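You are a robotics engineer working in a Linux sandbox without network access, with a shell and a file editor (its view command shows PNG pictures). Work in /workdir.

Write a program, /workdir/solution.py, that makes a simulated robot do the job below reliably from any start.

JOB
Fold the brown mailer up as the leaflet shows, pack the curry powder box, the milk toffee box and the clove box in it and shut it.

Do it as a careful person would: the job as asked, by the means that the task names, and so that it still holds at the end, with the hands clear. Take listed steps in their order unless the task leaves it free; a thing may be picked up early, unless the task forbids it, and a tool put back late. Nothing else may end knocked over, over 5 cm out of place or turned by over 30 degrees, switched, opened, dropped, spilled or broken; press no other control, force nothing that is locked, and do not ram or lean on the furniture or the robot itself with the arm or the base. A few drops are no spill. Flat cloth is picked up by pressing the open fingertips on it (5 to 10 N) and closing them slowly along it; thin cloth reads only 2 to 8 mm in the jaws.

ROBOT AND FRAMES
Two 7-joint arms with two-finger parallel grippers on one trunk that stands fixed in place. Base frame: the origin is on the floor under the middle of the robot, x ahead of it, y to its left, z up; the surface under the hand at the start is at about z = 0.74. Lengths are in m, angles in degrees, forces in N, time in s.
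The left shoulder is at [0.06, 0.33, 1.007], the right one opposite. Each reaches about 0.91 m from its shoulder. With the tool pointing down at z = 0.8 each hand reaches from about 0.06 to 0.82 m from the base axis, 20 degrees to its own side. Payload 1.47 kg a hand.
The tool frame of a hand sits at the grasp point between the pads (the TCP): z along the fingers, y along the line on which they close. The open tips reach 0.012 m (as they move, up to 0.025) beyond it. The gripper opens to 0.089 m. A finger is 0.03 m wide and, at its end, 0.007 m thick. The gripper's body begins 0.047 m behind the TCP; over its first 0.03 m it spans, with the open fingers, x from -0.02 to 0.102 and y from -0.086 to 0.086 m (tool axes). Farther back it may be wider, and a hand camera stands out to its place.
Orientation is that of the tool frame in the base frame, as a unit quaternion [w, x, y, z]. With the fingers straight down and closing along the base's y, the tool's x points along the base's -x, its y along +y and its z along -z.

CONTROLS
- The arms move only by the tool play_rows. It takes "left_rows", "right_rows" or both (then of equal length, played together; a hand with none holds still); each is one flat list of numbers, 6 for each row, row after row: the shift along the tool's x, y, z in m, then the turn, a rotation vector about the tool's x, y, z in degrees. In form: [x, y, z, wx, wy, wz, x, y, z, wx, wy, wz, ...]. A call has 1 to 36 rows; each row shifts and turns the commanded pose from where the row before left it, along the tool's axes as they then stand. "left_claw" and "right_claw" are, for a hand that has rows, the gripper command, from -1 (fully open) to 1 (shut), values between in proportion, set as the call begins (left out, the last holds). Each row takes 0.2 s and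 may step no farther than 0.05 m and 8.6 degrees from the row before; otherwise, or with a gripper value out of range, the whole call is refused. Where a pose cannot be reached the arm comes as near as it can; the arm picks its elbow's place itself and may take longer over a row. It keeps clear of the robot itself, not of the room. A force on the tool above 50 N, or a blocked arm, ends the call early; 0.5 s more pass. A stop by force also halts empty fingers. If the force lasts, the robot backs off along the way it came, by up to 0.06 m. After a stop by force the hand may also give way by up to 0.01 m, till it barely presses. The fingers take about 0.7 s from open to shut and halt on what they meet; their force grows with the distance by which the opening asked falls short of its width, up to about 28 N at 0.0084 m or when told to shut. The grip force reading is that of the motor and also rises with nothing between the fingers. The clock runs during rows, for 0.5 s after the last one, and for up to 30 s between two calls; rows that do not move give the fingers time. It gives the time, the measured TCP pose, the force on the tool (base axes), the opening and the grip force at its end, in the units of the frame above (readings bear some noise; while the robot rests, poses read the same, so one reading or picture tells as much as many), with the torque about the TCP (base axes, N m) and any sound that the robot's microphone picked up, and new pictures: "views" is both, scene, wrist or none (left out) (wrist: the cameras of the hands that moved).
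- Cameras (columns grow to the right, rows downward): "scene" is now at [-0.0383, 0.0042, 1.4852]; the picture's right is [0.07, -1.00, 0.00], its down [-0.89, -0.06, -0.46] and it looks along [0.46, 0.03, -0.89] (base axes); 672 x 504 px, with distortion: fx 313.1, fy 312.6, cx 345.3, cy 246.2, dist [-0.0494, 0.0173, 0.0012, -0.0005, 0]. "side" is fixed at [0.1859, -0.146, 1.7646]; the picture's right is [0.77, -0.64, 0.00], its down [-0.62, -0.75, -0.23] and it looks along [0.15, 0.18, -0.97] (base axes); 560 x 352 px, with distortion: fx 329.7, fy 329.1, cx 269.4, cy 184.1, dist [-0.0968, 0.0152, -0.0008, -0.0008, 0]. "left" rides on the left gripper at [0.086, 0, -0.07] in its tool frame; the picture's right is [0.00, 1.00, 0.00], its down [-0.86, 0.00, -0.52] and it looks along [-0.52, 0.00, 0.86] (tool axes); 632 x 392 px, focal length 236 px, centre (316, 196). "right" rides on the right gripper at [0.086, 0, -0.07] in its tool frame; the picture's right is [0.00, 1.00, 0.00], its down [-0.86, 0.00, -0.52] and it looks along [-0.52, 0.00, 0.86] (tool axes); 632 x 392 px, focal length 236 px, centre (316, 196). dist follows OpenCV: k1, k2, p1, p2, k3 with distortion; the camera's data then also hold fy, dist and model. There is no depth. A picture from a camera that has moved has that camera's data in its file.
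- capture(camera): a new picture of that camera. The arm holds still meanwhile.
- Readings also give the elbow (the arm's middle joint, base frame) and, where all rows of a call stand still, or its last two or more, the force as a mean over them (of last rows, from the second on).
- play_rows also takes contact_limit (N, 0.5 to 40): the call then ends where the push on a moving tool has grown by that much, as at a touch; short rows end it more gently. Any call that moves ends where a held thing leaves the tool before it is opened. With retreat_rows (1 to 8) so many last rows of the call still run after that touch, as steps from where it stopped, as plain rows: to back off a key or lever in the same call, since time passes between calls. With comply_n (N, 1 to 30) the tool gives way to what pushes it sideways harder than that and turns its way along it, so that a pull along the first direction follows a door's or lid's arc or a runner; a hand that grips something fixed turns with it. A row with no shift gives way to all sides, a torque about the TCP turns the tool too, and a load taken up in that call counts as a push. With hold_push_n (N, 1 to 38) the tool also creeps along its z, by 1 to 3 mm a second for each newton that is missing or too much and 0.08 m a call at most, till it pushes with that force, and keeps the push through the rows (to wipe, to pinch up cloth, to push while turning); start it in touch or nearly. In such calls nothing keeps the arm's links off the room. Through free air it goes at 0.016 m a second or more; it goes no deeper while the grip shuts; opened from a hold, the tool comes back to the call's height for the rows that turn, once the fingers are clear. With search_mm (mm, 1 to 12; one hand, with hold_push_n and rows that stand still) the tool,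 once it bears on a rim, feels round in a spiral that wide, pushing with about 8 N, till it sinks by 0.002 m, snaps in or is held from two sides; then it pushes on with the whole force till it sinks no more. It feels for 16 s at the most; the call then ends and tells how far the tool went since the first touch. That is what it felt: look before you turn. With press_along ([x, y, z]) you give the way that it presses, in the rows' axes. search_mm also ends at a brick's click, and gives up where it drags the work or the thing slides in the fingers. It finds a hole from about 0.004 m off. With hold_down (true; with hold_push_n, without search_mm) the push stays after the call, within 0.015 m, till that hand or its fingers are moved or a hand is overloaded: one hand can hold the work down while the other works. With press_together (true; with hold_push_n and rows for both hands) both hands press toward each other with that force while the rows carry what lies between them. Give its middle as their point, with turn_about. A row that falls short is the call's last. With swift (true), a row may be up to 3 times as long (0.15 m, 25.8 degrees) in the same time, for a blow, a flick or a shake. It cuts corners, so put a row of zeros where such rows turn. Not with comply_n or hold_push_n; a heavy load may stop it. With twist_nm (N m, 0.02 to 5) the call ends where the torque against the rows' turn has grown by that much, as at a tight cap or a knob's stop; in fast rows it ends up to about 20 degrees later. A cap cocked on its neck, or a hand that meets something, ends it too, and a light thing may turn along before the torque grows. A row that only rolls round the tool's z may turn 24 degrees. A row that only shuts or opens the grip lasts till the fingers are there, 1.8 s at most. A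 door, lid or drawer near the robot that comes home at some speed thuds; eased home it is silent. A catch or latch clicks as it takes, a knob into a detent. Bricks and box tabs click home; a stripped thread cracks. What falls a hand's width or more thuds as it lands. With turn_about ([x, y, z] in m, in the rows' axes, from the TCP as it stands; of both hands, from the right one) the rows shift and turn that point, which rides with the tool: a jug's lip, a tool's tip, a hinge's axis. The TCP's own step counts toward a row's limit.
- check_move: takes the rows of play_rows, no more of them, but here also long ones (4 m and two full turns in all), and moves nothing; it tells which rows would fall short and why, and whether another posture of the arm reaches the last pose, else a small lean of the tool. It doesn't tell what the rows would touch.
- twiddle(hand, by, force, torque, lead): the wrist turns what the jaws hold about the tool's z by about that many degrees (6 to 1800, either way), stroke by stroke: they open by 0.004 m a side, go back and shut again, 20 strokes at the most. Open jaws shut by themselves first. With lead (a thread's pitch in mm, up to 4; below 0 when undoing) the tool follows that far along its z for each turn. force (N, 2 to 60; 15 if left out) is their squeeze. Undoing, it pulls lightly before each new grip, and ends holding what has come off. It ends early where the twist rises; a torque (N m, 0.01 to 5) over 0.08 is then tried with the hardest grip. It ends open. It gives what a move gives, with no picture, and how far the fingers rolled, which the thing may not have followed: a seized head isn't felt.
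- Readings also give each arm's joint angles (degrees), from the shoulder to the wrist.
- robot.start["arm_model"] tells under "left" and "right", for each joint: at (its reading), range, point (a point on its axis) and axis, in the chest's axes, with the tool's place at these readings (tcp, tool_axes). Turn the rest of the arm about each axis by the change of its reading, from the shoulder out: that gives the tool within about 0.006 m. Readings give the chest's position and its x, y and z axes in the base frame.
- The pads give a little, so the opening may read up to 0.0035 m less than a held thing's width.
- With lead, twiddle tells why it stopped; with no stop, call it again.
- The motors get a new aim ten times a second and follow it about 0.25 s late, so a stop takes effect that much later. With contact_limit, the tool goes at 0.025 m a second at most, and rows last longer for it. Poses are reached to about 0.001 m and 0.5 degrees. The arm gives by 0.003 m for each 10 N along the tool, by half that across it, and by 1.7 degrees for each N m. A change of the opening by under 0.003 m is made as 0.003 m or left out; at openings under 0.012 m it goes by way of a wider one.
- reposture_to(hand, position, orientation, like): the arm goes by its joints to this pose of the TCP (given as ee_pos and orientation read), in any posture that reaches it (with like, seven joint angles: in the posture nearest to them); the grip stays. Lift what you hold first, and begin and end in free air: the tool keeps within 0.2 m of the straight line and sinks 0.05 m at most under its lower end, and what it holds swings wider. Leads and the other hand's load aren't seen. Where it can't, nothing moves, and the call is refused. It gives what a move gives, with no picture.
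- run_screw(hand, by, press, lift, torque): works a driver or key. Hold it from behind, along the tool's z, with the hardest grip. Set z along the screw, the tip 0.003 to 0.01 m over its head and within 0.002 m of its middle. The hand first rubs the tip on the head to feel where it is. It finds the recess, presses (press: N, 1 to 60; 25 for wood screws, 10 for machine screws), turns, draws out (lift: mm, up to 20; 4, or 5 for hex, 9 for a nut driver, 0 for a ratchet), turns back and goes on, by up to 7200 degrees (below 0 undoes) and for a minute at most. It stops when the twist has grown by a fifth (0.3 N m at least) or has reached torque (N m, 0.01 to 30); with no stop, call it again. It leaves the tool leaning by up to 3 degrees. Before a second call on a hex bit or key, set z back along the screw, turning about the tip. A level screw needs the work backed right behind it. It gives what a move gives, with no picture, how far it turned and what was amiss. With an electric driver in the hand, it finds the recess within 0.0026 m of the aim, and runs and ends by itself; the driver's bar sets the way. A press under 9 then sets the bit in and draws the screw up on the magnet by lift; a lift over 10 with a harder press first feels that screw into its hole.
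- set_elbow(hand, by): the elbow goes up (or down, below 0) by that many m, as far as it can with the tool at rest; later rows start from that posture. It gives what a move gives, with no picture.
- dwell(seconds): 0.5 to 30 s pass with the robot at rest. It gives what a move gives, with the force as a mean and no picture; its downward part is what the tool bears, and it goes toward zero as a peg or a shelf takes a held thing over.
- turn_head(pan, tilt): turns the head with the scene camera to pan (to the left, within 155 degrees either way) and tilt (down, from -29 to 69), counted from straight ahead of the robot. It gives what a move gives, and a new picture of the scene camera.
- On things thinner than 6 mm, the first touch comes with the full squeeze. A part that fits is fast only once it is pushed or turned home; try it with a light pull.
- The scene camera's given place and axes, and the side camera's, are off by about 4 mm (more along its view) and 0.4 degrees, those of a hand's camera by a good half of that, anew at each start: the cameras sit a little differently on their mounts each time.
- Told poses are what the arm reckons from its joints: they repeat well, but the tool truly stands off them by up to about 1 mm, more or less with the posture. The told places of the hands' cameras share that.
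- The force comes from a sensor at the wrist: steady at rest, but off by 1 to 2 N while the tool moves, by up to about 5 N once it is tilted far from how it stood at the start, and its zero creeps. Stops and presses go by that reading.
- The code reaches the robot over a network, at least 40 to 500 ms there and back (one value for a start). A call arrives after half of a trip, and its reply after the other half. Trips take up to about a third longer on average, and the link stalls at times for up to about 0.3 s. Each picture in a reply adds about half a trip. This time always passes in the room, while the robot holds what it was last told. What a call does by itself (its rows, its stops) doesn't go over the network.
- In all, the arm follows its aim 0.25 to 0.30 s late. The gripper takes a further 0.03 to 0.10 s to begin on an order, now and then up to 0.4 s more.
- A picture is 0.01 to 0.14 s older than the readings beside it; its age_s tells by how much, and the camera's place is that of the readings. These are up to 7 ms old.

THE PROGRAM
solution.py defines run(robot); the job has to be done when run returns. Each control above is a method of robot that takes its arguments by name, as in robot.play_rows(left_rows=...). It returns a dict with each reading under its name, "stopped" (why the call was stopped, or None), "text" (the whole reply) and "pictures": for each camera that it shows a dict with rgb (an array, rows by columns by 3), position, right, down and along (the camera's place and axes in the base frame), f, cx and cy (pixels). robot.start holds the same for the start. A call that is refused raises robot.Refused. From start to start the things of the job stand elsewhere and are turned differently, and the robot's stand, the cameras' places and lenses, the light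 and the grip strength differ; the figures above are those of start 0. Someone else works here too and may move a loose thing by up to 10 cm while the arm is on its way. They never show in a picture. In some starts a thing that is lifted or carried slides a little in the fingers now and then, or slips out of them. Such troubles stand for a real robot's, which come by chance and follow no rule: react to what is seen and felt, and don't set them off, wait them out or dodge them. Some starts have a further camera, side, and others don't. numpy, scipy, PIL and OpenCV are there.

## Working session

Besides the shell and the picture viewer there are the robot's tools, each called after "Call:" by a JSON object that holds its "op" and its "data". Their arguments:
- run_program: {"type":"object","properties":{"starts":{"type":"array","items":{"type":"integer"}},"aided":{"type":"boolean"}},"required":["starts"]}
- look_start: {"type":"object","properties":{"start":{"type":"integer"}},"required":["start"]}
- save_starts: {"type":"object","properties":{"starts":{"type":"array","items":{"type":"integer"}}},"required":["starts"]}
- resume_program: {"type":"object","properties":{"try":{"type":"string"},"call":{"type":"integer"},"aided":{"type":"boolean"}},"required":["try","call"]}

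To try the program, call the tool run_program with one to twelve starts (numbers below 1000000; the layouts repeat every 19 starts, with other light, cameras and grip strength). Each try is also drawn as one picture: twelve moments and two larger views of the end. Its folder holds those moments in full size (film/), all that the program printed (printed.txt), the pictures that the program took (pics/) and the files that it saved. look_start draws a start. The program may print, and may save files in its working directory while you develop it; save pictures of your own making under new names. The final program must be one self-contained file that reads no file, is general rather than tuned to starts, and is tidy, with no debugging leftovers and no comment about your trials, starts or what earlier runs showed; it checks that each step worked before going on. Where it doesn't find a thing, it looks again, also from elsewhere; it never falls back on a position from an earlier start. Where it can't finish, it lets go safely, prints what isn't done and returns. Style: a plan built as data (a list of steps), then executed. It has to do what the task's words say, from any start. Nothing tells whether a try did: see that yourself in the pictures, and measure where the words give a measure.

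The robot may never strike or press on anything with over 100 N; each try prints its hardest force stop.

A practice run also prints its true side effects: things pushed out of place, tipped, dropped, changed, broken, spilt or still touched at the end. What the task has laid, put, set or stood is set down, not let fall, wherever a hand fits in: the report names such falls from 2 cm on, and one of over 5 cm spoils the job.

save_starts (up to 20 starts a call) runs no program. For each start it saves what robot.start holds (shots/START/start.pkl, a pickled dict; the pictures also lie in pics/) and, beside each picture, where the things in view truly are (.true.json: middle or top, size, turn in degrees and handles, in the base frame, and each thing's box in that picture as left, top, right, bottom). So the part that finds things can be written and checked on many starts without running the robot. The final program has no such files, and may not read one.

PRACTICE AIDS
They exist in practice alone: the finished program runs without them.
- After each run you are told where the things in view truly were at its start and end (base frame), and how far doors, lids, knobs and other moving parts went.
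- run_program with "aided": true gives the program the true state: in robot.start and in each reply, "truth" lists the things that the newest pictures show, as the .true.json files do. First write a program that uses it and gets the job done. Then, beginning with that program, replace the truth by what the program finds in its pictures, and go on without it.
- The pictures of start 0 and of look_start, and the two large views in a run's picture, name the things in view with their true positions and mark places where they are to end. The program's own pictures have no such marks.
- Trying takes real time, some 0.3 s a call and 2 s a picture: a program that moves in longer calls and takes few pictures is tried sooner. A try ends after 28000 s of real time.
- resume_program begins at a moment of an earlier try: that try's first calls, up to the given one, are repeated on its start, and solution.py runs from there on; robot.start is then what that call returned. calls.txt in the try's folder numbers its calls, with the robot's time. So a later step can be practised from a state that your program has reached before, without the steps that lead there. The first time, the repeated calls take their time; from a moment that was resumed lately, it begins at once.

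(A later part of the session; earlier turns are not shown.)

```bash
cd /workdir && cat src/e_job.py src/f_fold.py
```

```text
# ---------------------------------------------------------------- what is known of the job, and looking

WORK_AREA = np.array([400.0, 100, 740])
CARD = 2.9
HIGH = 270


class Job:
    def __init__(self, robot):
        self.robot, self.arms = robot, Arms(robot)
        self.hands = self.arms.hands
        self.left, self.right = self.hands[LEFT], self.hands[RIGHT]
        self.head, self.mailer = Camera(), Body(mailer_panels(), CARD, WORK_AREA[2])
        self.table, self.boxes, self.packed, self.lost = None, {}, [], False

    @property
    def frame(self):
        return self.mailer.frame

    def note(self, folds):
        self.mailer = self.mailer.changed(folds)

    def view(self, hand):
        return View(self.robot.capture(camera=hand.name)["pictures"][hand.name], hand.camera, self.frame.origin)

    def head_views(self):
        """Pictures from the head: as it stands, then turned to and fro."""
        yield View(self.robot.capture(camera="scene")["pictures"]["scene"], self.head, WORK_AREA)
        for pan, tilt in ((10, 60), (35, 58), (-20, 58), (10, 45)):
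            yield View(self.robot.turn_head(pan=pan, tilt=tilt)["pictures"]["scene"], self.head, WORK_AREA)

    def perch_pose(self, hand, height=200):
        """Where a hand waits and looks from: beside the tray, clear of the lid and of the other hand."""
        return Stance(hand, self.frame, -180 * hand.side - self.frame.yaw)(-20, 150 * hand.side, height)

    def aside_pose(self, hand):
        return Stance(hand, Frame(*self.frame.origin, 0), -180 * hand.side)(0, 270 * hand.side, 320)

    def perch(self, hand, *by_way_of, height=200):
        """Take a hand that is clear of the work to its perch, turning it only once it is up there."""
        goal, last = self.perch_pose(hand, height), by_way_of[-1] if by_way_of else hand.aim
        if not (by_way_of or hand.gap or hand.strayed()) and np.linalg.norm(goal - last) < 8:
            return
        hand.go(*by_way_of, np.array([*goal[:2], max(goal[2], last[2]), last[3], 0, 0]), gap=0, exact=False)
        if hand.strayed():
            hand.go(np.array([*self.aside_pose(hand)[:3], *hand.aim[3:]]), exact=False)
            hand.reposture(self.aside_pose(hand))
        if np.linalg.norm(goal - hand.aim) > 3:
            hand.go(goal, exact=False)

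    def let_go(self):
        """Free both hands from whatever they are at: back along the fingers, then up above everything."""
        self.lost = True
        for hand in sorted(self.hands.values(), key=lambda each: np.linalg.norm(each.reading("contact_force"))):
            hand.resync()
            if hand.tip(self.frame)[2] < 235:
                gripping = hand.opening() > hand.gap + 0.8
                hand.release(min(hand.opening() + 16 * gripping, 88))
                back = hand.aim - [*(70 * attitude(*hand.aim[3:])[:, 2]), 0, 0, 0]
                hand.go(back, step=10, exact=False)
                hand.rise(max(HIGH - hand.tip(self.frame)[2], 8))
            self.perch(hand, height=HIGH)

    def stand_aside(self):
        self.arms.play({hand: [np.array([*hand.aim[:2], self.aside_pose(hand)[2], *hand.aim[3:]]), self.aside_pose(hand)]
                        for hand in self.hands.values()}, exact=False)

    def search(self, middle, span, yaws):
        """Find the mailer roughly, from the head."""
        best = (0.35, None)
        for view in self.head_views():
            best = max(best, search(self.mailer, view, middle, span, yaws), key=lambda trial: trial[0])
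            if best[0] > 0.6:
                break
        if best[1] is None:
            raise Snag("the mailer is not to be seen")
        self.mailer = best[1]

    def fitted(self, view, mailer, doubtful):
        unsure = mailer.above(75) + mailer.family(doubtful)
        spread = {"x": 10, "y": 10, "yaw": 4} | {name: 4 for name in mailer.above(10) if name not in unsure}
        return fit(mailer, [view], spread, leave_out=unsure)

    def locate(self, hand, doubtful=()):
        """Find the mailer exactly from where a hand is now. Gives the view, and how far off the mailer was."""
        view, before = self.view(hand), self.mailer.place
        found = self.fitted(view, self.mailer, doubtful)
        if found.support < 0.7:
            rough = search(self.mailer, view, self.frame.origin, 130, self.frame.yaw + np.arange(-40, 41, 4))[1]
            found = max(found, self.fitted(view, rough, doubtful), key=lambda trial: trial.support)
        if found.support < 0.5 or max(found.doubt["x"], found.doubt["y"]) > 3.5:
            raise Snag("the mailer does not look as it should")
        self.mailer = self.mailer.moved(found.body.place)
        return view, np.linalg.norm((self.mailer.place - before) * [1, 1, 2])

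    def look(self, hand, height=200, doubtful=()):
        """Find the mailer from the hand's perch; failing that from higher up, and then from the head."""
        failures = 0
        for _ in range(6):
            high = self.lost
            self.perch(hand, height=HIGH if high else height)
            try:
                view, off = self.locate(hand, doubtful)
                self.lost = False
                if off < 25 and (failures or not high):
                    return view
            except Snag:
                failures, self.lost = failures + 1, True
                if failures == 2:
                    self.stand_aside()
                    self.search(self.frame.origin, 220, self.frame.yaw + np.arange(-60, 61, 5))
        raise Snag("the mailer does not look as it should")

    def confirm(self, hand):
        """Find the mailer once a hand is committed to it; a jump means that the hand stands wrong."""
        view, off = self.locate(hand)
        if off > 15:
            raise Snag("the mailer has moved")
        return view

    def gauge(self, views, choices):
        """Note the choice of folds that explains the card in the views best; it takes clear signs to beat the first."""
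        scores = np.zeros(len(choices))
        for view in views:
            masks = np.array([view.silhouette(self.mailer.changed(folds)) for folds in choices])
            change = masks - masks[0]
            scores += np.sum(change * (view.card - 0.5 * view.lit) - 0.1 * abs(change), (1, 2))
        scores[0] += 25
        self.note(choices[scores.argmax()])

    def update_boxes(self, view):
        """Note where this view shows the boxes that are still to be packed, and give their names."""
        found = {}
        for name in BOXES.keys() - self.packed:
            middle = self.boxes[name].frame.origin if name in self.boxes else self.frame.origin
            found[name] = find_box(name, view, self.mailer, middle, 150 if name in self.boxes else 550)
        self.boxes |= {name: box for name, box in found.items() if box}
        return [name for name, box in found.items() if box]

    def seek_box(self, name):
        """Find a box afresh: from the right hand's perch, then from elsewhere."""
        if name in self.update_boxes(self.look(self.right)):
            return
        self.boxes.pop(name, None)
        for hand, azimuth, u, v in ((self.right, 90, 40, -230), (self.right, 0, 60, -280), (self.right, 150, -40, -330),
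                                    (self.right, 0, 100, -120), (self.left, -90, 0, 170)):
            hand.go(self.perch_pose(hand, HIGH), Stance(hand, self.frame, azimuth)(u, v, HIGH), gap=88.9, exact=False)
            seen = self.update_boxes(self.view(hand))
            self.perch(hand)
            if name in seen:
                return
        raise Snag(f"the {name} is not to be seen")


def survey(job):
    """Find the blank, feel the table's height, true up the hands' cameras on the blank and map the table."""
    job.search(WORK_AREA, 320, range(-180, 180, 5))
    job.stand_aside()
    job.look(job.left)
    probe = Stance(job.left, job.frame, -180 - job.frame.yaw)
    job.left.go(probe(20, 40, 200), probe(20, 40, 45))
    if not job.left.go(probe(20, 40, -30), step=3, touch=2):
        raise Snag("no table was felt under the blank")
    job.note({"z": job.frame.origin[2] + job.left.tip(job.frame)[2] - CARD + 0.2})
    job.left.rise(200)
    level, views = Frame(*job.frame.to_base([60, 0, 0]), 0), []
    for side, hand in job.hands.items():
        shots, across = [], 40 if side == LEFT else -110
        for azimuth, ahead, height in ((180, -60, 300), (90, 0, 250), (0, 30, 220)):
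            hand.go(Stance(hand, level, -azimuth * side)(ahead, across, height), gap=88.9, rest=1, exact=False)
            shots.append(job.view(hand))
        hand.go(Stance(hand, level, -180 * side)(-60, 270 * side, 320), gap=0, exact=False)
        found = fit(job.mailer, shots, {"x": 20, "y": 20, "yaw": 5}, camera=hand.camera)
        if found.support < 0.8:
            hand.camera.mount = np.zeros(6)
            raise Snag("the views of the blank do not agree")
        job.mailer, views = found.body, views + shots
    for view in views:
        job.update_boxes(view)
    job.table = Table(views, job.mailer, job.boxes.values())


# ---------------------------------------------------------------- folding the tray

NEAR_EDGE = (-15, 0, 0)
CAMERA_EDGE = (15, 0, 0)
EAR_IN = 55
FINGER = np.array([(x, y * half, z) for x in (-15, 15) for y in (-1, 1) for half, z in ((6.5, 0), (12, -10))])


class Lever:
    """A hand at work on one wall: x points out from the floor's middle and y along the crease."""

    def __init__(self, hand, frame, heading, turn, gap):
        self.hand, self.frame, self.turn, self.gap = hand, frame.turned(heading), turn, gap
        self.flip = np.array([cos(turn), cos(turn), 1])
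        self.inward = -self.frame.axes[:, 0]

    def __call__(self, x, y, z, lean=(0, 0), spin=0, at=NEAR_EDGE):
        return Stance(self.hand, self.frame, self.turn + spin, lean, self.flip * at, self.gap)(x, y, z)

    def tip(self, at=NEAR_EDGE):
        return self.hand.tip(self.frame, self.flip * at)

    def force(self):
        return self.hand.force(self.frame)


def outer_face(hinge, along, angle):
    """The point (x, z) on the outside of a wall that stands at this angle."""
    return np.array([hinge + along * cos(angle) + 1.5 * sin(angle), 1.5 + along * sin(angle) - 1.5 * cos(angle)])


def pin(hand, stance, u, v, force):
    """Set the fingertips on the card and leave them pressing."""
    hand.go(stance(u, v, 40), step=25)
    hand.go(stance(u, v, 13), step=10)
    if not hand.go(stance(u, v, -4), step=3, touch=3):
        raise Snag("there is no card under the holding hand")
    hand.bear_down(force, rest=6)


def pry(lever, edge, y, force, lift, strides):
    """Walk two fingers in turn up the cut edge of flat card, pressing on it, until both are under it."""
    hand, half = lever.hand, lever.gap / 2 + 3.5

    def corner(finger):
        return -15, finger * half, 0

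    def on(finger, x, z, roll, spin):
        return lever(x, y - finger * half, z, (0, roll * finger), -spin * finger, corner(finger))

    hand.go(on(1, edge + 8, 32, 0, 4), gap=lever.gap, rest=1, step=25)
    hand.go(on(1, edge + 8, 6, 0, 4), step=5, guard=4)
    on_table = hand.go(on(1, edge + 8, -2.5, 0, 4), step=3, touch=2, exact=False)
    low = lever.tip(corner(1))[2] + 0.6 if on_table else 0.8
    hand.go(on(1, edge + 7, low, 0, 4))
    if not hand.go(on(1, edge - 8, low, 0, 4), step=2, touch=2):
        raise Snag("the card's edge was not felt")
    hand.push(force, lever.inward, rest=4)
    roll, finger = np.degrees(np.arcsin(lift / (lever.gap + 10))), 1
    for _ in range(strides):
        x = lever.tip(corner(finger))[0]
        hand.push(force, lever.inward, on(finger, x, low + lift, roll, 4), on(finger, x, low + lift, roll, 0),
                  on(-finger, x, low + 0.3, -roll, 4), step=1, turn=1.5)
        finger = -finger
    x = lever.tip(corner(finger))[0]
    hand.push(force, lever.inward, on(finger, x, low + 1, 0, 4), on(finger, x, low + 1, 0, 0), step=1.5, turn=2)


def lift_edge(lever, y, length, angles, forces):
    """Raise the edge that leans on the fingers through these angles about its crease, keeping a light push on it."""
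    for before, angle, force in zip(angles, angles[1:], forces):
        x, z = lever.tip()[::2] + outer_face(0, length, angle) - outer_face(0, length, before)
        lever.hand.push(force, lever.inward, lever(x, y, z), step=1 + length / 120)


def raise_front_wall(job):
    holder, hand, y = job.left, job.right, 42
    job.look(hand)
    stance = Stance(holder, job.frame, 0, (8, 35))
    job.perch(holder)
    holder.go(stance(32, 120, 200, lean=(0, 0)), stance(32, 20, 100))
    job.arms.call("set_elbow", hand=holder.name, by=0.1)
    pin(holder, stance, 28, 20, 26)
    job.confirm(hand)
    lever = Lever(hand, job.frame, 180, 0, 40)
    hand.go(lever(125, 130, 130), lever(125, y, 60), gap=lever.gap)
    pry(lever, 117, y, 6, lift=6, strides=3)
    lift_edge(lever, y, 60.5, (15, 30, 45, 58), (5, 5, 5))

    def against(angle):
        x, z = outer_face(52, 52, angle)
        return lever(x, y, z)

    hand.go(lever(outer_face(52, 60.5, 70)[0], y, 46), *map(against, range(90, 151, 10)), step=5, rest=2)
    job.arms.dwell(6)
    hand.go(*map(against, range(140, 89, -10)), lever(85, y, 50), lever(90, y, 75), step=8)
    job.perch(hand, lever(90, 140, 100))
    holder.rise(100)
    job.perch(holder)


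def footprint(job):
    """The zones that the mailer itself takes up on the table."""
    zones = []
    for corners in job.mailer.corners().values():
        low, high = job.frame.from_base(corners).min(0), job.frame.from_base(corners).max(0)
        if low[2] < 20 and min(high[:2] - low[:2]) > 20:
            zones.append(Zone((low[0], high[0]), (low[1], high[1]), Table.HEIGHTS[0]))
    return zones


def make_room(job, needs):
    """Draw the mailer along by one of its walls if a piece of work needs it elsewhere."""
    for _ in range(3):
        job.update_boxes(job.look(job.right))
        goal = job.table.best_place(job.mailer.place, needs, footprint(job), job.boxes.values())
        if goal is None:
            return
        if job.mailer.state["left wall"] > 85:
            hand = job.left
            job.look(hand)
            grip = grip_side_wall(job, LEFT, -10, 24, -10)
        else:
            hand, grip = job.right, grip_front_wall(job)
        places = np.linspace(job.mailer.place, goal, 6)[1:]
        hand.go(*(grip(job.mailer.moved(place).frame) for place in places), step=10, turn=3, rest=2)
        job.mailer = job.mailer.moved(goal)
        hand.release(32)
        hand.rise(110)
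        job.look(hand)
        if np.linalg.norm((job.mailer.place - goal) * [1, 1, 2]) < 15:
            return


def grip_front_wall(job):
    """The right hand takes hold of the front wall. Gives the grip's pose for any frame."""
    hand = job.right

    def grip(frame, z=28):
        return Stance(hand, frame, 90, (0, -10))(-59, -40, z)

    hand.go(grip(job.frame, 160), grip(job.frame, 80), gap=34)
    hand.go(grip(job.frame), step=5, guard=4)
    grasp(hand, 1, 6)
    return grip


def grasp(hand, least, most, *poses):
    hand.go(*poses, gap=0, rest=5)
    if not least - 1 < hand.opening() < most:
        raise Snag(f"the {hand.name} fingers shut to {hand.opening():.0f} mm, not on what they should")


def raise_back_wall(job):
    """Lift the back wall by the far end of the lid, then crease it from behind."""
    holder, hand, y, hinge, length = job.right, job.left, -35, 55, 224.3
    job.look(holder)
    stance = Stance(holder, job.frame, -90, (0, -24), CAMERA_EDGE, gap=60)
    holder.go(stance(-10, -176, 200, lean=(0, 0)), stance(-10, -176, 130), gap=60)
    pin(holder, stance, -10, -176, 30)
    job.perch(hand)
    job.confirm(hand)
    lever, angle = Lever(hand, job.frame, 0, -180, 40), job.mailer.state["back wall"]

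    def under_edge(angle, away=0, below=14):
        return lever(hinge + length * cos(angle) + away, y, length * sin(angle) - below)

    def behind(angle, along, spin=180):
        x, z = outer_face(hinge, along, angle)
        return lever(x + 15, y, z, spin=spin, at=(0, 0, 0))

    above = max(200, length * sin(angle) + 45)
    hand.go(lever(-20, 165, above), lever(hinge + length * cos(angle) + 20, y, above), gap=lever.gap)
    if angle < 10:
        pry(lever, 281, y, 3, lift=11, strides=3)
    else:
        hand.go(under_edge(angle, 20, 22), step=10)
    if angle < 45:
        angles = np.linspace(max(angle, 7), 45, 6)
        lift_edge(lever, y, length, [angles[0] - 0.5, *angles], np.interp(angles, [14, 30], [3, 4.5]))
        angle = np.degrees(np.arccos(np.clip((lever.tip()[0] - hinge) / length, 0, 1)))
    hand.go(*map(under_edge, np.linspace(angle + 5, 85, 5)), step=6, rest=3)
    hand.go(*(behind(angle, 205, 0) for angle in (95, 105, 115)), step=12)
    hand.go(behind(120, 205), gap=0)
    hand.go(behind(122, 150), behind(120, 100), behind(120, 52), step=10)
    hand.go(behind(130, 52), behind(138, 52), step=4, rest=2)
    hand.push(11, lever.frame.axes @ [-sin(140), 0, cos(140)], rest=36)
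    clear = Stance(hand, job.frame, 0)
    hand.go(*(behind(angle, 52) for angle in (140, 125, 115)), clear(75, y, 50, lean=(5, 0)),
            clear(130, y, 55, lean=(5, 0)), step=10)
    job.perch(hand, clear(130, y, 265))
    holder.rise(130)
    job.perch(holder)


def fold_ear(job, side, end):
    """Push an ear of the back wall (end 1) or the front wall (end -1) well past square, so that it stays in."""
    hand, angles = job.hands[side], [30, 40, 60, 90, 110, 130]

    def against(angle, away=0):
        if end < 0:
            azimuth, lean = (-135, (0, 8)) if side == LEFT else (-45, (-10, -10))
        else:
            azimuth = side * np.interp(angle, angles, [5, 15, 20, 30, 30, 30])
            lean = (np.interp(angle, angles, [-26, -24, -22, -20, -22, -16]),
                    side * np.interp(angle, angles, [38, 35, 35, 35, 38, 42]))
        corners = FINGER @ attitude(azimuth, *lean).T
        along = np.array([-end * sin(angle), side * cos(angle), 0])
        normal = np.array([end * cos(angle), side * sin(angle), 0])
        corner = corners[np.argmin(corners @ normal)]
        out = np.interp(angle, [60, 80], [45, 41]) if end > 0 else 39
        place = ([end * 57.5, side * 92.4, 7 - corners[:, 2].min()]
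                 + along * (out - 0.7 * corner @ along) + normal * (1.5 + away - corner @ normal))
        return Stance(hand, job.frame, azimuth, lean)(*place)

    ready = against(-12, 6)
    outside = [ready + [*(job.frame.axes @ [0, side * out, up]), 0, 0, 0] for out, up in ((70, 130), (30, 25))]
    hand.go(np.array([*job.perch_pose(hand)[:3], ready[3], 0, 0]), outside[0], gap=0)
    hand.go(outside[1], step=25)
    hand.go(ready, step=8)
    hand.go(*map(against, (0, 15, 30, 45, 60, 75, 90, 105, 120, 130, 138)), step=6, rest=2)
    job.arms.dwell(5)
    hand.go(*map(against, (125, 110, 95, 80)), against(68, 4), step=8)
    hand.go(hand.shifted(job.frame, -25 * (end > 0), 60 * side, 80), step=20)


def fold_ears(job, side):
    holder, hand = job.hands[-side], job.hands[side]
    job.look(holder)
    azimuth, lean, u, v = (-180, (-5, 4), -30, 40) if holder.side == LEFT else (-90, (-5, -12), -4, -55)
    stance = Stance(holder, job.frame, azimuth, lean, CAMERA_EDGE)
    job.perch(hand)
    holder.go(stance(-40, 130 * holder.side, 200), stance(u, v, 90))
    pin(holder, stance, u, v, 25)
    job.confirm(hand)
    for end, name in ((1, "back"), (-1, "front")):
        if job.mailer.state[f"{hand.name} {name} ear"] < EAR_IN:
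            fold_ear(job, side, end)
    job.perch(hand)
    holder.rise(80)
    job.perch(holder)


def hold_front_wall(job):
    """The right hand holds the front wall upright and the floor down."""
    hand = job.right
    stance = Stance(hand, job.frame, -90, (0, -6), CAMERA_EDGE)
    hand.go(stance(-60, -55, max(hand.tip(job.frame)[2], 100)), stance(-60, -55, 80), gap=34)
    hand.go(stance(-60, -55, 40), stance(-56.5, -55, 8), step=10)
    grasp(hand, 1, 6, stance(-56.5, -55, 6))
    hand.bear_down(22, rest=12)


def grip_side_wall(job, side, u, z, lean):
    """The hand of this side takes hold of its finished wall. Gives the grip's pose for any frame."""
    hand = job.hands[side]

    def grip(frame, height=z):
        return Stance(hand, frame, -180 * side, (lean, 0))(u, side * 92.3, height)

    hand.go(grip(job.frame, 130) + [*job.frame.axes @ [-20, 0, 0], 0, 0, 0], grip(job.frame, 80), gap=30)
    hand.go(grip(job.frame), step=10, guard=8)
    grasp(hand, 7, 13)
    return grip


def let_go_of_wall(job, hand):
    hand.release(30)
    hand.rise(100)


def lining_face(angle, along, wall):
    """The point (v, z) on the outside of the lining, when it has turned this far down from upright."""
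    return np.array([95.8 - 7 * sin(wall) - along * sin(angle) + 1.5 * cos(angle),
                     62.4 + 7 * cos(wall) + along * cos(angle) + 1.5 * sin(angle)])


def astride(job, side):
    """Makes poses of a hand over its side wall, from the place (v, z) of its inner finger and the opening."""
    stance = Stance(job.hands[side], job.frame, -180 * side, (-8, 0))
    return lambda v, z, gap=0: stance(-2, side * (v + gap / 2), z, gap=gap)


def lift_side_wall(job, side):
    """Raise a side wall and turn its lining over the ears until it lies level."""
    hand, over = job.hands[side], astride(job, side)
    lever = Lever(hand, job.frame, 90 * side, -180 * side, 52)
    hand.go(lever(170, 0, 200), lever(232, 0, 130), gap=lever.gap)
    pry(lever, 224.5, 0, 3.5, lift=9, strides=3)
    hinge = lever.tip()[0] - 124.5
    for angles in ((12, 14, 16, 18), (24, 30), (40, 50, 60, 68)):
        hand.go(*(lever(hinge + 126 * cos(angle), 0, 127 * sin(angle), at=(-15, 0, -21),
                        lean=(np.interp(angle, [10, 18, 40, 68], [0, 35, 35, 0]), 0)) for angle in angles),
                step=6, turn=5, rest=2)
    x, _, z = lever.tip()
    hand.go(*(Stance(hand, job.frame, -side * (90 + spin), (-8 * spin / 90, 0))(
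        -2, side * (x + 15 * cos(spin) + 12 * sin(spin)), z) for spin in range(0, 91, 15)), gap=0, step=8)
    hand.go(over(135, 95), over(116, 92), step=6)
    hand.go(*(over(*lining_face(angle, 21, max(angle - 12, angle / 2)) + [6.5, 1]) for angle in (15, 35, 55, 75, 90)),
            step=4, rest=2)


def lock_side_wall(job, side):
    """Straddle the wall, bring its lining down inside, squeeze it in and press its tabs into the floor."""
    hand, over, clicks = job.hands[side], astride(job, side), job.arms.clicks
    hand.go(over(70, 72), over(60, 76), step=4, rest=2)
    for gap in (14, 25, 36, 47, 56):
        hand.go(over(60 - 0.08 * gap, 76, gap), gap=gap, step=8)
    idle, out = hand.force(job.frame), 0

    def leaning():
        """How much farther out the wall stands, by its push on the outer finger."""
        return np.clip(0.4 * (side * (hand.force(job.frame) - idle)[1] - 1), 0, 3)

    hand.go(over(53, 66, 56), over(50, 57, 56), step=4, rest=2)
    for angle, along in ((115, 43), (130, 45), (143, 49), (153, 52), (160, 52)):
        v, z = lining_face(angle, along, 88) + [0, 1]
        hand.go(over(v + out, z, 99.5 - v), gap=99.5 - v, step=4, rest=2)
        out += leaning()
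    for gap in (23, 17, 11, 0, 0, 0, 0):
        z += np.clip(0.4 * (hand.force(job.frame)[2] + 1), 0, 3)
        hand.go(over(98 + out - max(gap, 10), z, max(gap, 10)), gap=gap, step=2, rest=3)
        out += leaning()
        if hand.opening() < 10.2:
            break
    hand.release(24)
    hand.go(over(80.3 + out, 85, 24), step=10, exact=False)
    hand.go(over(91.5 + out, 80), gap=0, rest=3)
    hand.go(over(91.5 + out, 58), step=3, touch=3)
    hand.push(24 if job.arms.clicks < clicks + 2 else 12, [0, 0, -1], rest=12)
    hand.rise(70)


def fold_left_wall(job):
    """The first side wall closes only while the front wall and the back wall are held upright."""
    holder, hand = job.right, job.left
    job.look(holder)
    job.perch(hand)
    holder.go(Stance(holder, job.frame, -90)(-40, -130, 200))
    hold_front_wall(job)
    job.confirm(hand)
    lift_side_wall(job, LEFT)
    let_go_of_wall(job, holder)
    behind = Stance(holder, job.frame, -90, (0, -22))
    round_lid = [behind(-60, -70, 130), behind(-30, -160, 200), behind(165, -160, 200), behind(165, -55, 200)]
    holder.go(*round_lid, gap=0)
    holder.go(behind(47, -55, 200), step=10, rest=2)
    hand.go(astride(job, LEFT)(74, 64), step=2, rest=2)
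    holder.go(behind(110, -55, 200), step=15)
    holder.go(*reversed(round_lid))
    hold_front_wall(job)
    lock_side_wall(job, LEFT)
    job.perch(hand)
    let_go_of_wall(job, holder)
    job.perch(holder)


def fold_right_wall(job):
    holder, hand = job.left, job.right
    job.look(holder)
    grip_side_wall(job, LEFT, -4, 11, -10)
    holder.bear_down(20, rest=12)
    job.perch(hand)
    job.confirm(hand)
    lift_side_wall(job, RIGHT)
    hand.go(astride(job, RIGHT)(74, 64), step=2, rest=2)
    lock_side_wall(job, RIGHT)
    job.perch(hand)
    let_go_of_wall(job, holder)
    job.perch(holder)
```

```bash
cd /workdir && cat src/g_shut.py src/h_check.py src/i_plan.py
```

```text
# ---------------------------------------------------------------- packing and shutting

# Balls (x, y, z, radius) in tool axes, from between the tips, that fill the half-open hand above its fingers.
HAND_BALLS = np.array([(0, -56, -64, 22), (0, 56, -64, 22), (0, -36, -90, 34), (0, 36, -90, 34), (-44, 0, -126, 24),
                       (86, 0, -96, 30), (45, 0, -105, 20), (0, 0, -140, 50), (0, 0, -200, 45)])
# How a box is taken: the hand's azimuth, its offset along the box toward the camera's side, and the opening.
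Grasp = namedtuple("Grasp", "azimuth offset gap")
BOX_LEAN = 16


def box_size(box):
    return np.array([*(2 * np.max(box.panels["box"].outline, 0)), box.thickness])


def over_box(job, box, hold, z):
    return Stance(job.right, Frame(*box.frame.origin, hold.azimuth), 0, (BOX_LEAN, 0),
                  gap=box_size(box)[1])(hold.offset, 0, z)


def choose_grasp(job, name):
    """The grasp that keeps the fingers clear of the other boxes and the hand clear of the mailer."""
    box, card = job.boxes[name], job.mailer.rim_points(slice(None), 0)

    def cost(hold):
        pose = over_box(job, box, hold, 9)
        axes = attitude(*pose[3:])
        tips = pose[:3] + finger_reach(hold.gap) * axes[:, 2]
        balls = tips + HAND_BALLS[:, :3] @ axes.T
        fingers = tips + [(x, side * (hold.gap / 2 + y), 0) for x in range(-18, 19, 6) for y in (0, 11)
                          for side in (-1, 1)] @ axes.T
        rooms = [np.min(np.linalg.norm(card[:, None] - balls, axis=2) - HAND_BALLS[:, 3]) - 8]
        rooms += [np.max(abs(other.frame.from_base(fingers)[:, :2]) - box_size(other)[:2] / 2, 1).min()
                  for other in job.boxes.values() if other is not box]
        return (np.sum(np.maximum(7 - np.array(rooms), 0) ** 2) + 0.3 * abs(hold.offset)
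                + (box_size(box)[1] - hold.gap) + abs(hold.azimuth - 120) / 30)

    azimuths = wrapped(box.frame.yaw, 180) + np.array([-180, 0, 180])
    return min((Grasp(azimuth, offset, box_size(box)[1] + slack) for azimuth in azimuths if -90 < azimuth < 200
                for offset in range(-18, 25, 6) for slack in (20, 14, 9)), key=cost)


def pick_up(job, name):
    """Come down over a box, looking at it on the way, and shut the fingers on it."""
    hand = job.right
    job.seek_box(name)
    hold = choose_grasp(job, name)
    hand.go(Stance(hand, job.frame, hold.azimuth - job.frame.yaw)(-20, -250, 200), exact=False)
    for _ in range(4):
        box = job.boxes[name]
        hand.go(over_box(job, box, hold, 160), gap=88.9)
        job.update_boxes(job.view(hand))
        hand.go(over_box(job, job.boxes[name], hold, 60), gap=hold.gap)
        box, seen = job.boxes[name], find_box(name, job.view(hand), job.mailer, box.frame.origin, 150)
        if seen is None:
            job.perch(hand, over_box(job, box, hold, 200))
            job.seek_box(name)
        else:
            job.boxes[name] = seen
        planned, hold = hold, choose_grasp(job, name)
        if seen and np.linalg.norm(seen.place[:2] - box.place[:2]) < 12 and abs(planned.azimuth - hold.azimuth) < 20:
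            break
    else:
        raise Snag(f"the {name} does not stay in sight")
    box = job.boxes[name]
    hand.go(over_box(job, box, hold, 36), gap=hold.gap, step=15, rest=1)
    hand.go(over_box(job, box, hold, 9), step=5, guard=4)
    grasp(hand, box_size(box)[1] - 4, box_size(box)[1] + 3)
    return box, hold


def pack(job, name, v):
    """Set a box into the tray lengthwise from front to back, and push it aside to v."""
    hand, inner = job.right, np.clip(v, -36, 36)
    job.perch(job.left)
    box, hold = pick_up(job, name)
    length, width, _ = box_size(box)
    middle = np.clip(hold.offset, length / 2 - 40, 48 - length / 2)

    def put(across, z, azimuth=180, u=middle - hold.offset):
        return Stance(hand, job.frame, azimuth, about_z(azimuth)[:2, 0] * BOX_LEAN, gap=width)(u, across, z)

    def set_down():
        hand.go(hand.shifted(job.frame, 0, 0, 5 - hand.tip(job.frame)[2]), step=3, touch=2, carrying=True, exact=False)
        hand.release(width + 6)

    del job.boxes[name]
    taken, beside = hold.azimuth - job.frame.yaw, job.frame.from_base(box.frame.origin)
    way = [over_box(job, box, hold, 40), put(min(beside[1], -250), 40, taken, beside[0]),
           put(-250 - 65 * (taken < 150), 40, taken, -20), put(-250 - 65 * (taken < 150), 40, u=-20), put(-200, 84)]
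    hand.go(way[0], step=15, carrying=True)
    hand.go(*way[1:], step=25, carrying=True)
    try:
        job.locate(job.left)
        hand.go(put(-200, 84), put(inner, 84), step=25, carrying=True)
        hand.go(put(inner, 20), step=5, guard=4, carrying=True)
    except Snag:
        if hand.opening() > width - 6:
            hand.go(hand.shifted(job.frame, 0, 0, 90 - hand.tip(job.frame)[2]), *reversed(way), step=20, carrying=True)
            set_down()
        raise
    set_down()
    hand.go(put(inner, 50), step=15)
    if v != inner:
        behind = np.sign(v) * (width / 2 + 13)
        hand.go(put(inner - 1.2 * behind, 45), gap=0, rest=2)
        hand.go(put(inner - 1.2 * behind, 13), step=5, guard=4)
        hand.go(put(v - behind, 13), step=4)
        hand.go(put(v - 1.2 * behind, 13), put(0, 50), step=15)
    job.perch(hand, put(0, 130))


def fold_wing(job, side):
    """Fold a wing of the lid in, while the other hand steadies the lid by its flap."""
    holder, hand = job.hands[-side], job.hands[side]
    job.look(holder)
    job.perch(hand)
    clamp = Stance(holder, job.frame, -90)
    holder.go(clamp(-20, 150 * holder.side, 260), clamp(48, 35 * holder.side, 260), gap=64)
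    holder.go(clamp(48, 35 * holder.side, 195), step=10)
    grasp(holder, 1, 6, clamp(56, 35 * holder.side, 195))
    holder.bear_down(5, rest=6)
    job.confirm(hand)
    stance = Stance(hand, job.frame, -180 * side, (0, 55 * side))
    corners = FINGER @ attitude(-180 * side, 0, 55 * side).T

    def against(angle, away=0):
        along, normal = np.array([-sin(angle), side * cos(angle), 0]), np.array([cos(angle), side * sin(angle), 0])
        corner = np.array([np.interp(angle, [60, 120], [-15, 15]), -4 * side, 0])
        out = np.interp(angle, [0, 60, 90, 105], [30, 36, 40, 38])
        return stance(*[56, 84.4 * side, 128] + along * (out - corner @ along)
                      + normal * (1.5 + away - (corners @ normal).min()))

    hand.go(stance(0, 200 * side, 190, lean=(0, 30 * side)), stance(85, 180 * side, 160))
    hand.go(against(0, 12), step=10)
    hand.go(*map(against, (0, 15, 30, 45, 60, 75, 90, 105, 120, 135, 146)), step=6, rest=2)
    job.arms.dwell(5)
    hand.go(*map(against, (135, 120, 105, 90)), against(75, 8), step=8)
    job.perch(hand, hand.shifted(job.frame, -10, 60 * side, 40))
    holder.release(40)
    holder.rise(65)
    job.perch(holder)


def lid_point(lid, along, out):
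    """The point (u, z) that lies out from the lid's middle plane, when it has turned this far from upright."""
    return np.array([57 - along * sin(lid) + out * cos(lid), 62.4 + along * cos(lid) + out * sin(lid)])


def flap_point(lid, flap, along, out):
    return lid_point(lid, 109.6, 0) + lid_point(lid + flap, along, out) - lid_point(0, 0, 0)


def fold_flap(job):
    """Kink the flap at its crease, then press it well past square."""
    holder, hand = job.right, job.left
    job.look(holder)
    job.perch(hand)
    grip_side_wall(job, RIGHT, -30, 24, -14)
    holder.bear_down(15, rest=10)
    job.confirm(hand)

    def clamp(angle, along):
        u, z = flap_point(0, angle, along, 0)
        return Stance(hand, job.frame, -90, (-angle, 0))(u, 45, z)

    def press(angle, along=54, above=0):
        u, z = flap_point(2, angle, along, 1.5)
        return Stance(hand, job.frame, -180, (0, 10), (0 if along == 54 else -15, 6.5, 0))(u, 35, z + above)

    hand.go(Stance(hand, job.frame, -90)(-20, 150, 270), clamp(0, 100), gap=50)
    hand.go(clamp(0, 22.5), step=10)
    grasp(hand, 1, 6)
    hand.go(*(clamp(angle, 22.5) for angle in (10, 20, 30, 40, 50)), turn=5, rest=3)
    job.arms.dwell(3)
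    hand.go(clamp(40, 22.5), clamp(27, 22.5), turn=5)
    hand.go(gap=30, rest=3)
    hand.resync()
    hand.go(clamp(27, 90), step=15)
    hand.go(press(25, above=50), gap=0)
    hand.go(press(25, above=3), step=15)
    hand.go(*map(press, (35, 50, 60, 70, 80, 90)), press(100, 40), press(110, 40), step=5, rest=2)
    job.arms.dwell(4)
    hand.go(press(95, 40), press(80), press(65), press(60, above=50), step=8)
    job.perch(hand)
    let_go_of_wall(job, holder)
    job.perch(holder)


def shut_lid(job):
    """The right hand turns the lid down while the left keeps the flap bent, so that it goes inside the front wall."""
    left, right = job.left, job.right
    job.look(right)
    job.look(left)
    on_lid = Stance(right, job.frame, 0, (12, -20), (-15, 6.5, 0))
    on_flap = Stance(left, job.frame, -180, (-8, 20), (-15, 6.5, 0))

    def lid(angle, along=60, away=0):
        u, z = lid_point(angle, along, away - 1.5)
        return on_lid(u, 0, z)

    def flap(lid_angle, angle, away=0):
        u, z = flap_point(lid_angle, angle, 37, 1.5 + away)
        return on_flap(u, 0, z)

    start, bent = job.mailer.state["lid"] + 2, job.mailer.state["flap"]
    right.go(on_lid(0, -170, 240, lean=(0, 0)), on_lid(110, -60, 240), gap=0)
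    right.go(lid(start, 110, 25), lid(start, 60, 25), step=20)
    right.go(lid(start, 60, 6), step=8)
    left.go(on_flap(-40, 150, 230, lean=(0, 0)), flap(start, bent, 30), gap=0, step=25)
    left.go(flap(start, bent, 8), step=8)
    left.go(*(flap(start, angle) for angle in np.linspace(bent, 94, 4)), step=5, rest=2)
    for angles in np.array_split(np.linspace(start, 68, 13)[1:], 4):
        job.arms.play({left: [flap(angle, np.interp(angle, [25, 54, 62, 68], [95, 112, 112, 108])) for angle in angles],
                       right: [lid(angle, away=np.interp(angle, [25, 50], [4, 0])) for angle in angles]}, step=5, rest=2)
    left.go(flap(68, 100), flap(68, 100, 14), step=5, rest=2)
    job.perch(left, on_flap(-85, 10, 130), on_flap(-40, 130, 200, lean=(0, 10)))
    right.go(lid(72), lid(78, 62), lid(84, 70), lid(88, 80), step=4, rest=2)
    right.push(12, [0, 0, -1], rest=15)
    job.arms.dwell(5)
    right.go(right.shifted(job.frame, 0, 0, 14), step=2, rest=2)
    right.rise(120)
    job.perch(right)


# ---------------------------------------------------------------- checks

def survey_made(job):
    return job.table is not None


def angles_from(name, usual):
    return [{name: angle} for angle in (usual, *range(0, 96, 5))]


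def wall_stands(job, name, usual, least):
    job.note({name: usual})
    job.gauge([job.look(job.right, doubtful=[name])], angles_from(name, usual))
    return job.mailer.state[name] >= least


def ears_in(job, side):
    hand = job.hands[side]
    ears = [f"{hand.name} {end} ear" for end in ("back", "front")]
    job.note(dict.fromkeys(ears, 80))
    job.gauge([job.look(hand, doubtful=ears)], angles_from("back wall", job.mailer.state["back wall"]))
    hand.go(Stance(hand, job.frame, -90 * side)(0, 156 * side, 150), gap=88.9, rest=1)
    view = job.view(hand)
    job.perch(hand)
    for ear in ears:
        job.gauge([view], angles_from(ear, 80))
    return all(job.mailer.state[ear] >= EAR_IN for ear in ears)


def side_wall_locked(job, side):
    """A side wall stays upright only when its tabs are in the floor."""
    hand = job.hands[side]
    parts = [f"{hand.name} {part}" for part in ("wall", "ridge", "lining")]
    choices = [(90, 90, 90)] + [(wall, *curl) for wall in range(0, 76, 5) for curl in ((0, 0), (40, 15), (50, 55))]
    job.note(dict.fromkeys(parts, 90))
    job.gauge([job.look(hand, doubtful=parts)], [dict(zip(parts, angles)) for angles in choices])
    if job.mailer.state[parts[0]] < 90:
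        return False
    job.note({f"{hand.name} back ear": 90, f"{hand.name} front ear": 90, "front wall": 89, "back wall": 89})
    return True


def box_inside(job, name):
    hand = job.right
    job.look(hand)
    hand.go(Stance(hand, job.frame, 180)(0, -150, 200), Stance(hand, job.frame, 180, (-16, 0))(5, 0, 170), gap=88.9)
    view = job.view(hand)
    job.perch(hand)
    pixels = view.project(job.frame.to_base([(u, v, 20) for u in range(-54, 55, 2) for v in range(-86, 87, 2)]))
    colours = np.column_stack([sample(view.warmth, pixels), sample(view.green, pixels)])
    alike = np.all(colours == np.clip(colours, *BOXES[name].shaded), 1) & (sample(view.light, pixels) > -2.2)
    if 4 * alike.sum() > 400:
        job.packed.append(name)
    return name in job.packed


def lid_part_folded(job, name, usual, least):
    job.note({name: usual})
    views = [job.look(hand, HIGH, doubtful=[name]) for hand in job.hands.values()]
    job.gauge(views, angles_from(name, usual))
    return job.mailer.state[name] >= least


def lid_shut(job):
    views = [job.look(hand, HIGH, doubtful=["lid"]) for hand in job.hands.values()]
    ajar = [{"lid": lid, "flap": flap} for lid in range(0, 84, 4) for flap in (60, 75)]
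    job.gauge(views, [dict.fromkeys(job.mailer.family(["lid"]), 90)] + ajar)
    return job.mailer.state["lid"] == 90
# ---------------------------------------------------------------- the plan

def on_right(zones):
    return [Zone(zone.u, (-zone.v[1], -zone.v[0]), zone.height) for zone in zones]


EAR_ZONES = [Zone((-110, 110), (92, 205), 3), Zone((-130, 125), (92, 245), 35), Zone((-170, 155), (92, 272), 65),
             Zone((-110, 150), (250, 298), 100)]
WALL_ZONES = [Zone((-42, 42), (220, 265), 3), Zone((-82, 82), (200, 280), 35), Zone((-60, 60), (220, 345), 65),
              Zone((-50, 50), (345, 382), 100)]
WING_ZONES = [Zone((-90, 125), (96, 260), 100), Zone((0, 145), (260, 355), 150)]
GRIP_REACH = [Reach(LEFT, -10, 92, 250, 600)]
BACK_WALL_ROOM = Needs(75, [Zone((281, 320), (-75, 5), 3), Zone((250, 335), (-115, 45), 35),
                            Zone((281, 365), (-100, 30), 100), Zone((-75, 55), (-250, -224), 35),
                            Zone((-32, 12), (-300, -250), 35)],
                       [Reach(LEFT, -20, 150, 170, 600), Reach(LEFT, 314, -35, 0, 678)])
EAR_ROOM = Needs(90, EAR_ZONES + on_right(EAR_ZONES), [Reach(LEFT, -87, 220, 232, 600), Reach(LEFT, -87, 150, 228, 600)])
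LEFT_WALL_ROOM = Needs(90, WALL_ZONES + [Zone((120, 225), (-200, -20), 150)],
                       GRIP_REACH + [Reach(LEFT, 0, 160, 250, 600), Reach(RIGHT, 165, -55, 0, 725)])
RIGHT_WALL_ROOM = Needs(90, on_right(WALL_ZONES), GRIP_REACH)
PACKING_ROOM = Needs(90, [Zone((-100, 150), (-170, -92), 3)], GRIP_REACH)
LID_ROOM = Needs(90, WING_ZONES + on_right(WING_ZONES) + [Zone((57, 230), (-100, 20), 150)],
                 GRIP_REACH + [Reach(LEFT, -65, 100, 275, 600), Reach(RIGHT, 52, -35, 0, 635)])

# The room that a step needs is made first. `elbows` names the postures of the left and the right arm.
# `act` and `check` are a function with its arguments after the job.
Step = namedtuple("Step", "name room elbows act check")
PLAN = [
    Step("find the blank and the boxes", None, (), (survey,), (survey_made,)),
    Step("raise the front wall", None, ("up", "in"), (raise_front_wall,), (wall_stands, "front wall", 84, 65)),
    Step("raise the back wall", BACK_WALL_ROOM, ("up", "in"), (raise_back_wall,), (wall_stands, "back wall", 78, 65)),
    Step("fold the right ears in", EAR_ROOM, ("out", "in"), (fold_ears, RIGHT), (ears_in, RIGHT)),
    Step("fold the left ears in", EAR_ROOM, ("out", "in"), (fold_ears, LEFT), (ears_in, LEFT)),
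    Step("fold and lock the left wall", LEFT_WALL_ROOM, ("out", "in"), (fold_left_wall,), (side_wall_locked, LEFT)),
    Step("fold and lock the right wall", RIGHT_WALL_ROOM, ("out", "in"), (fold_right_wall,), (side_wall_locked, RIGHT)),
    *(Step(f"pack the {name}", PACKING_ROOM, ("out", "out"), (pack, name, v), (box_inside, name))
      for name, v in zip(BOXES, (54, -54, 0))),
    *(Step(f"fold the {name} wing in", LID_ROOM, ("out", "out"), (fold_wing, side),
           (lid_part_folded, f"{name} wing", 85, 75)) for side, name in SIDE_NAME.items()),
    Step("fold the flap", LID_ROOM, ("out", "out"), (fold_flap,), (lid_part_folded, "flap", 64, 50)),
    Step("shut the lid", LID_ROOM, ("out", "out"), (shut_lid,), (lid_shut,)),
]
TRIES = 3


def attempt(job, what, function, *arguments):
    """Gives what the function gives; after a snag it frees the hands and gives None."""
    troubles = (Snag, job.robot.Refused)
    try:
        return function(job, *arguments)
    except troubles as trouble:
        print(f"{what}: {trouble}")
    for _ in range(TRIES):
        try:
            return job.let_go()
        except troubles as trouble:
            print(f"letting go: {trouble}")


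def carry_out(job, step):
    for hand, elbow in zip((job.left, job.right), step.elbows):
        hand.posture = POSTURES[hand.side][elbow]
    for _ in range(TRIES):
        if step.room:
            attempt(job, f"making room to {step.name}", make_room, step.room)
        attempt(job, step.name, *step.act)
        if attempt(job, f"checking after: {step.name}", *step.check):
            return True
    return False


def run(robot):
    job = Job(robot)
    for index, step in enumerate(PLAN):
        if not carry_out(job, step):
            print("Not done:", "; ".join(later.name for later in PLAN[index:]))
            return
    print("The mailer is folded, packed and shut.")
```

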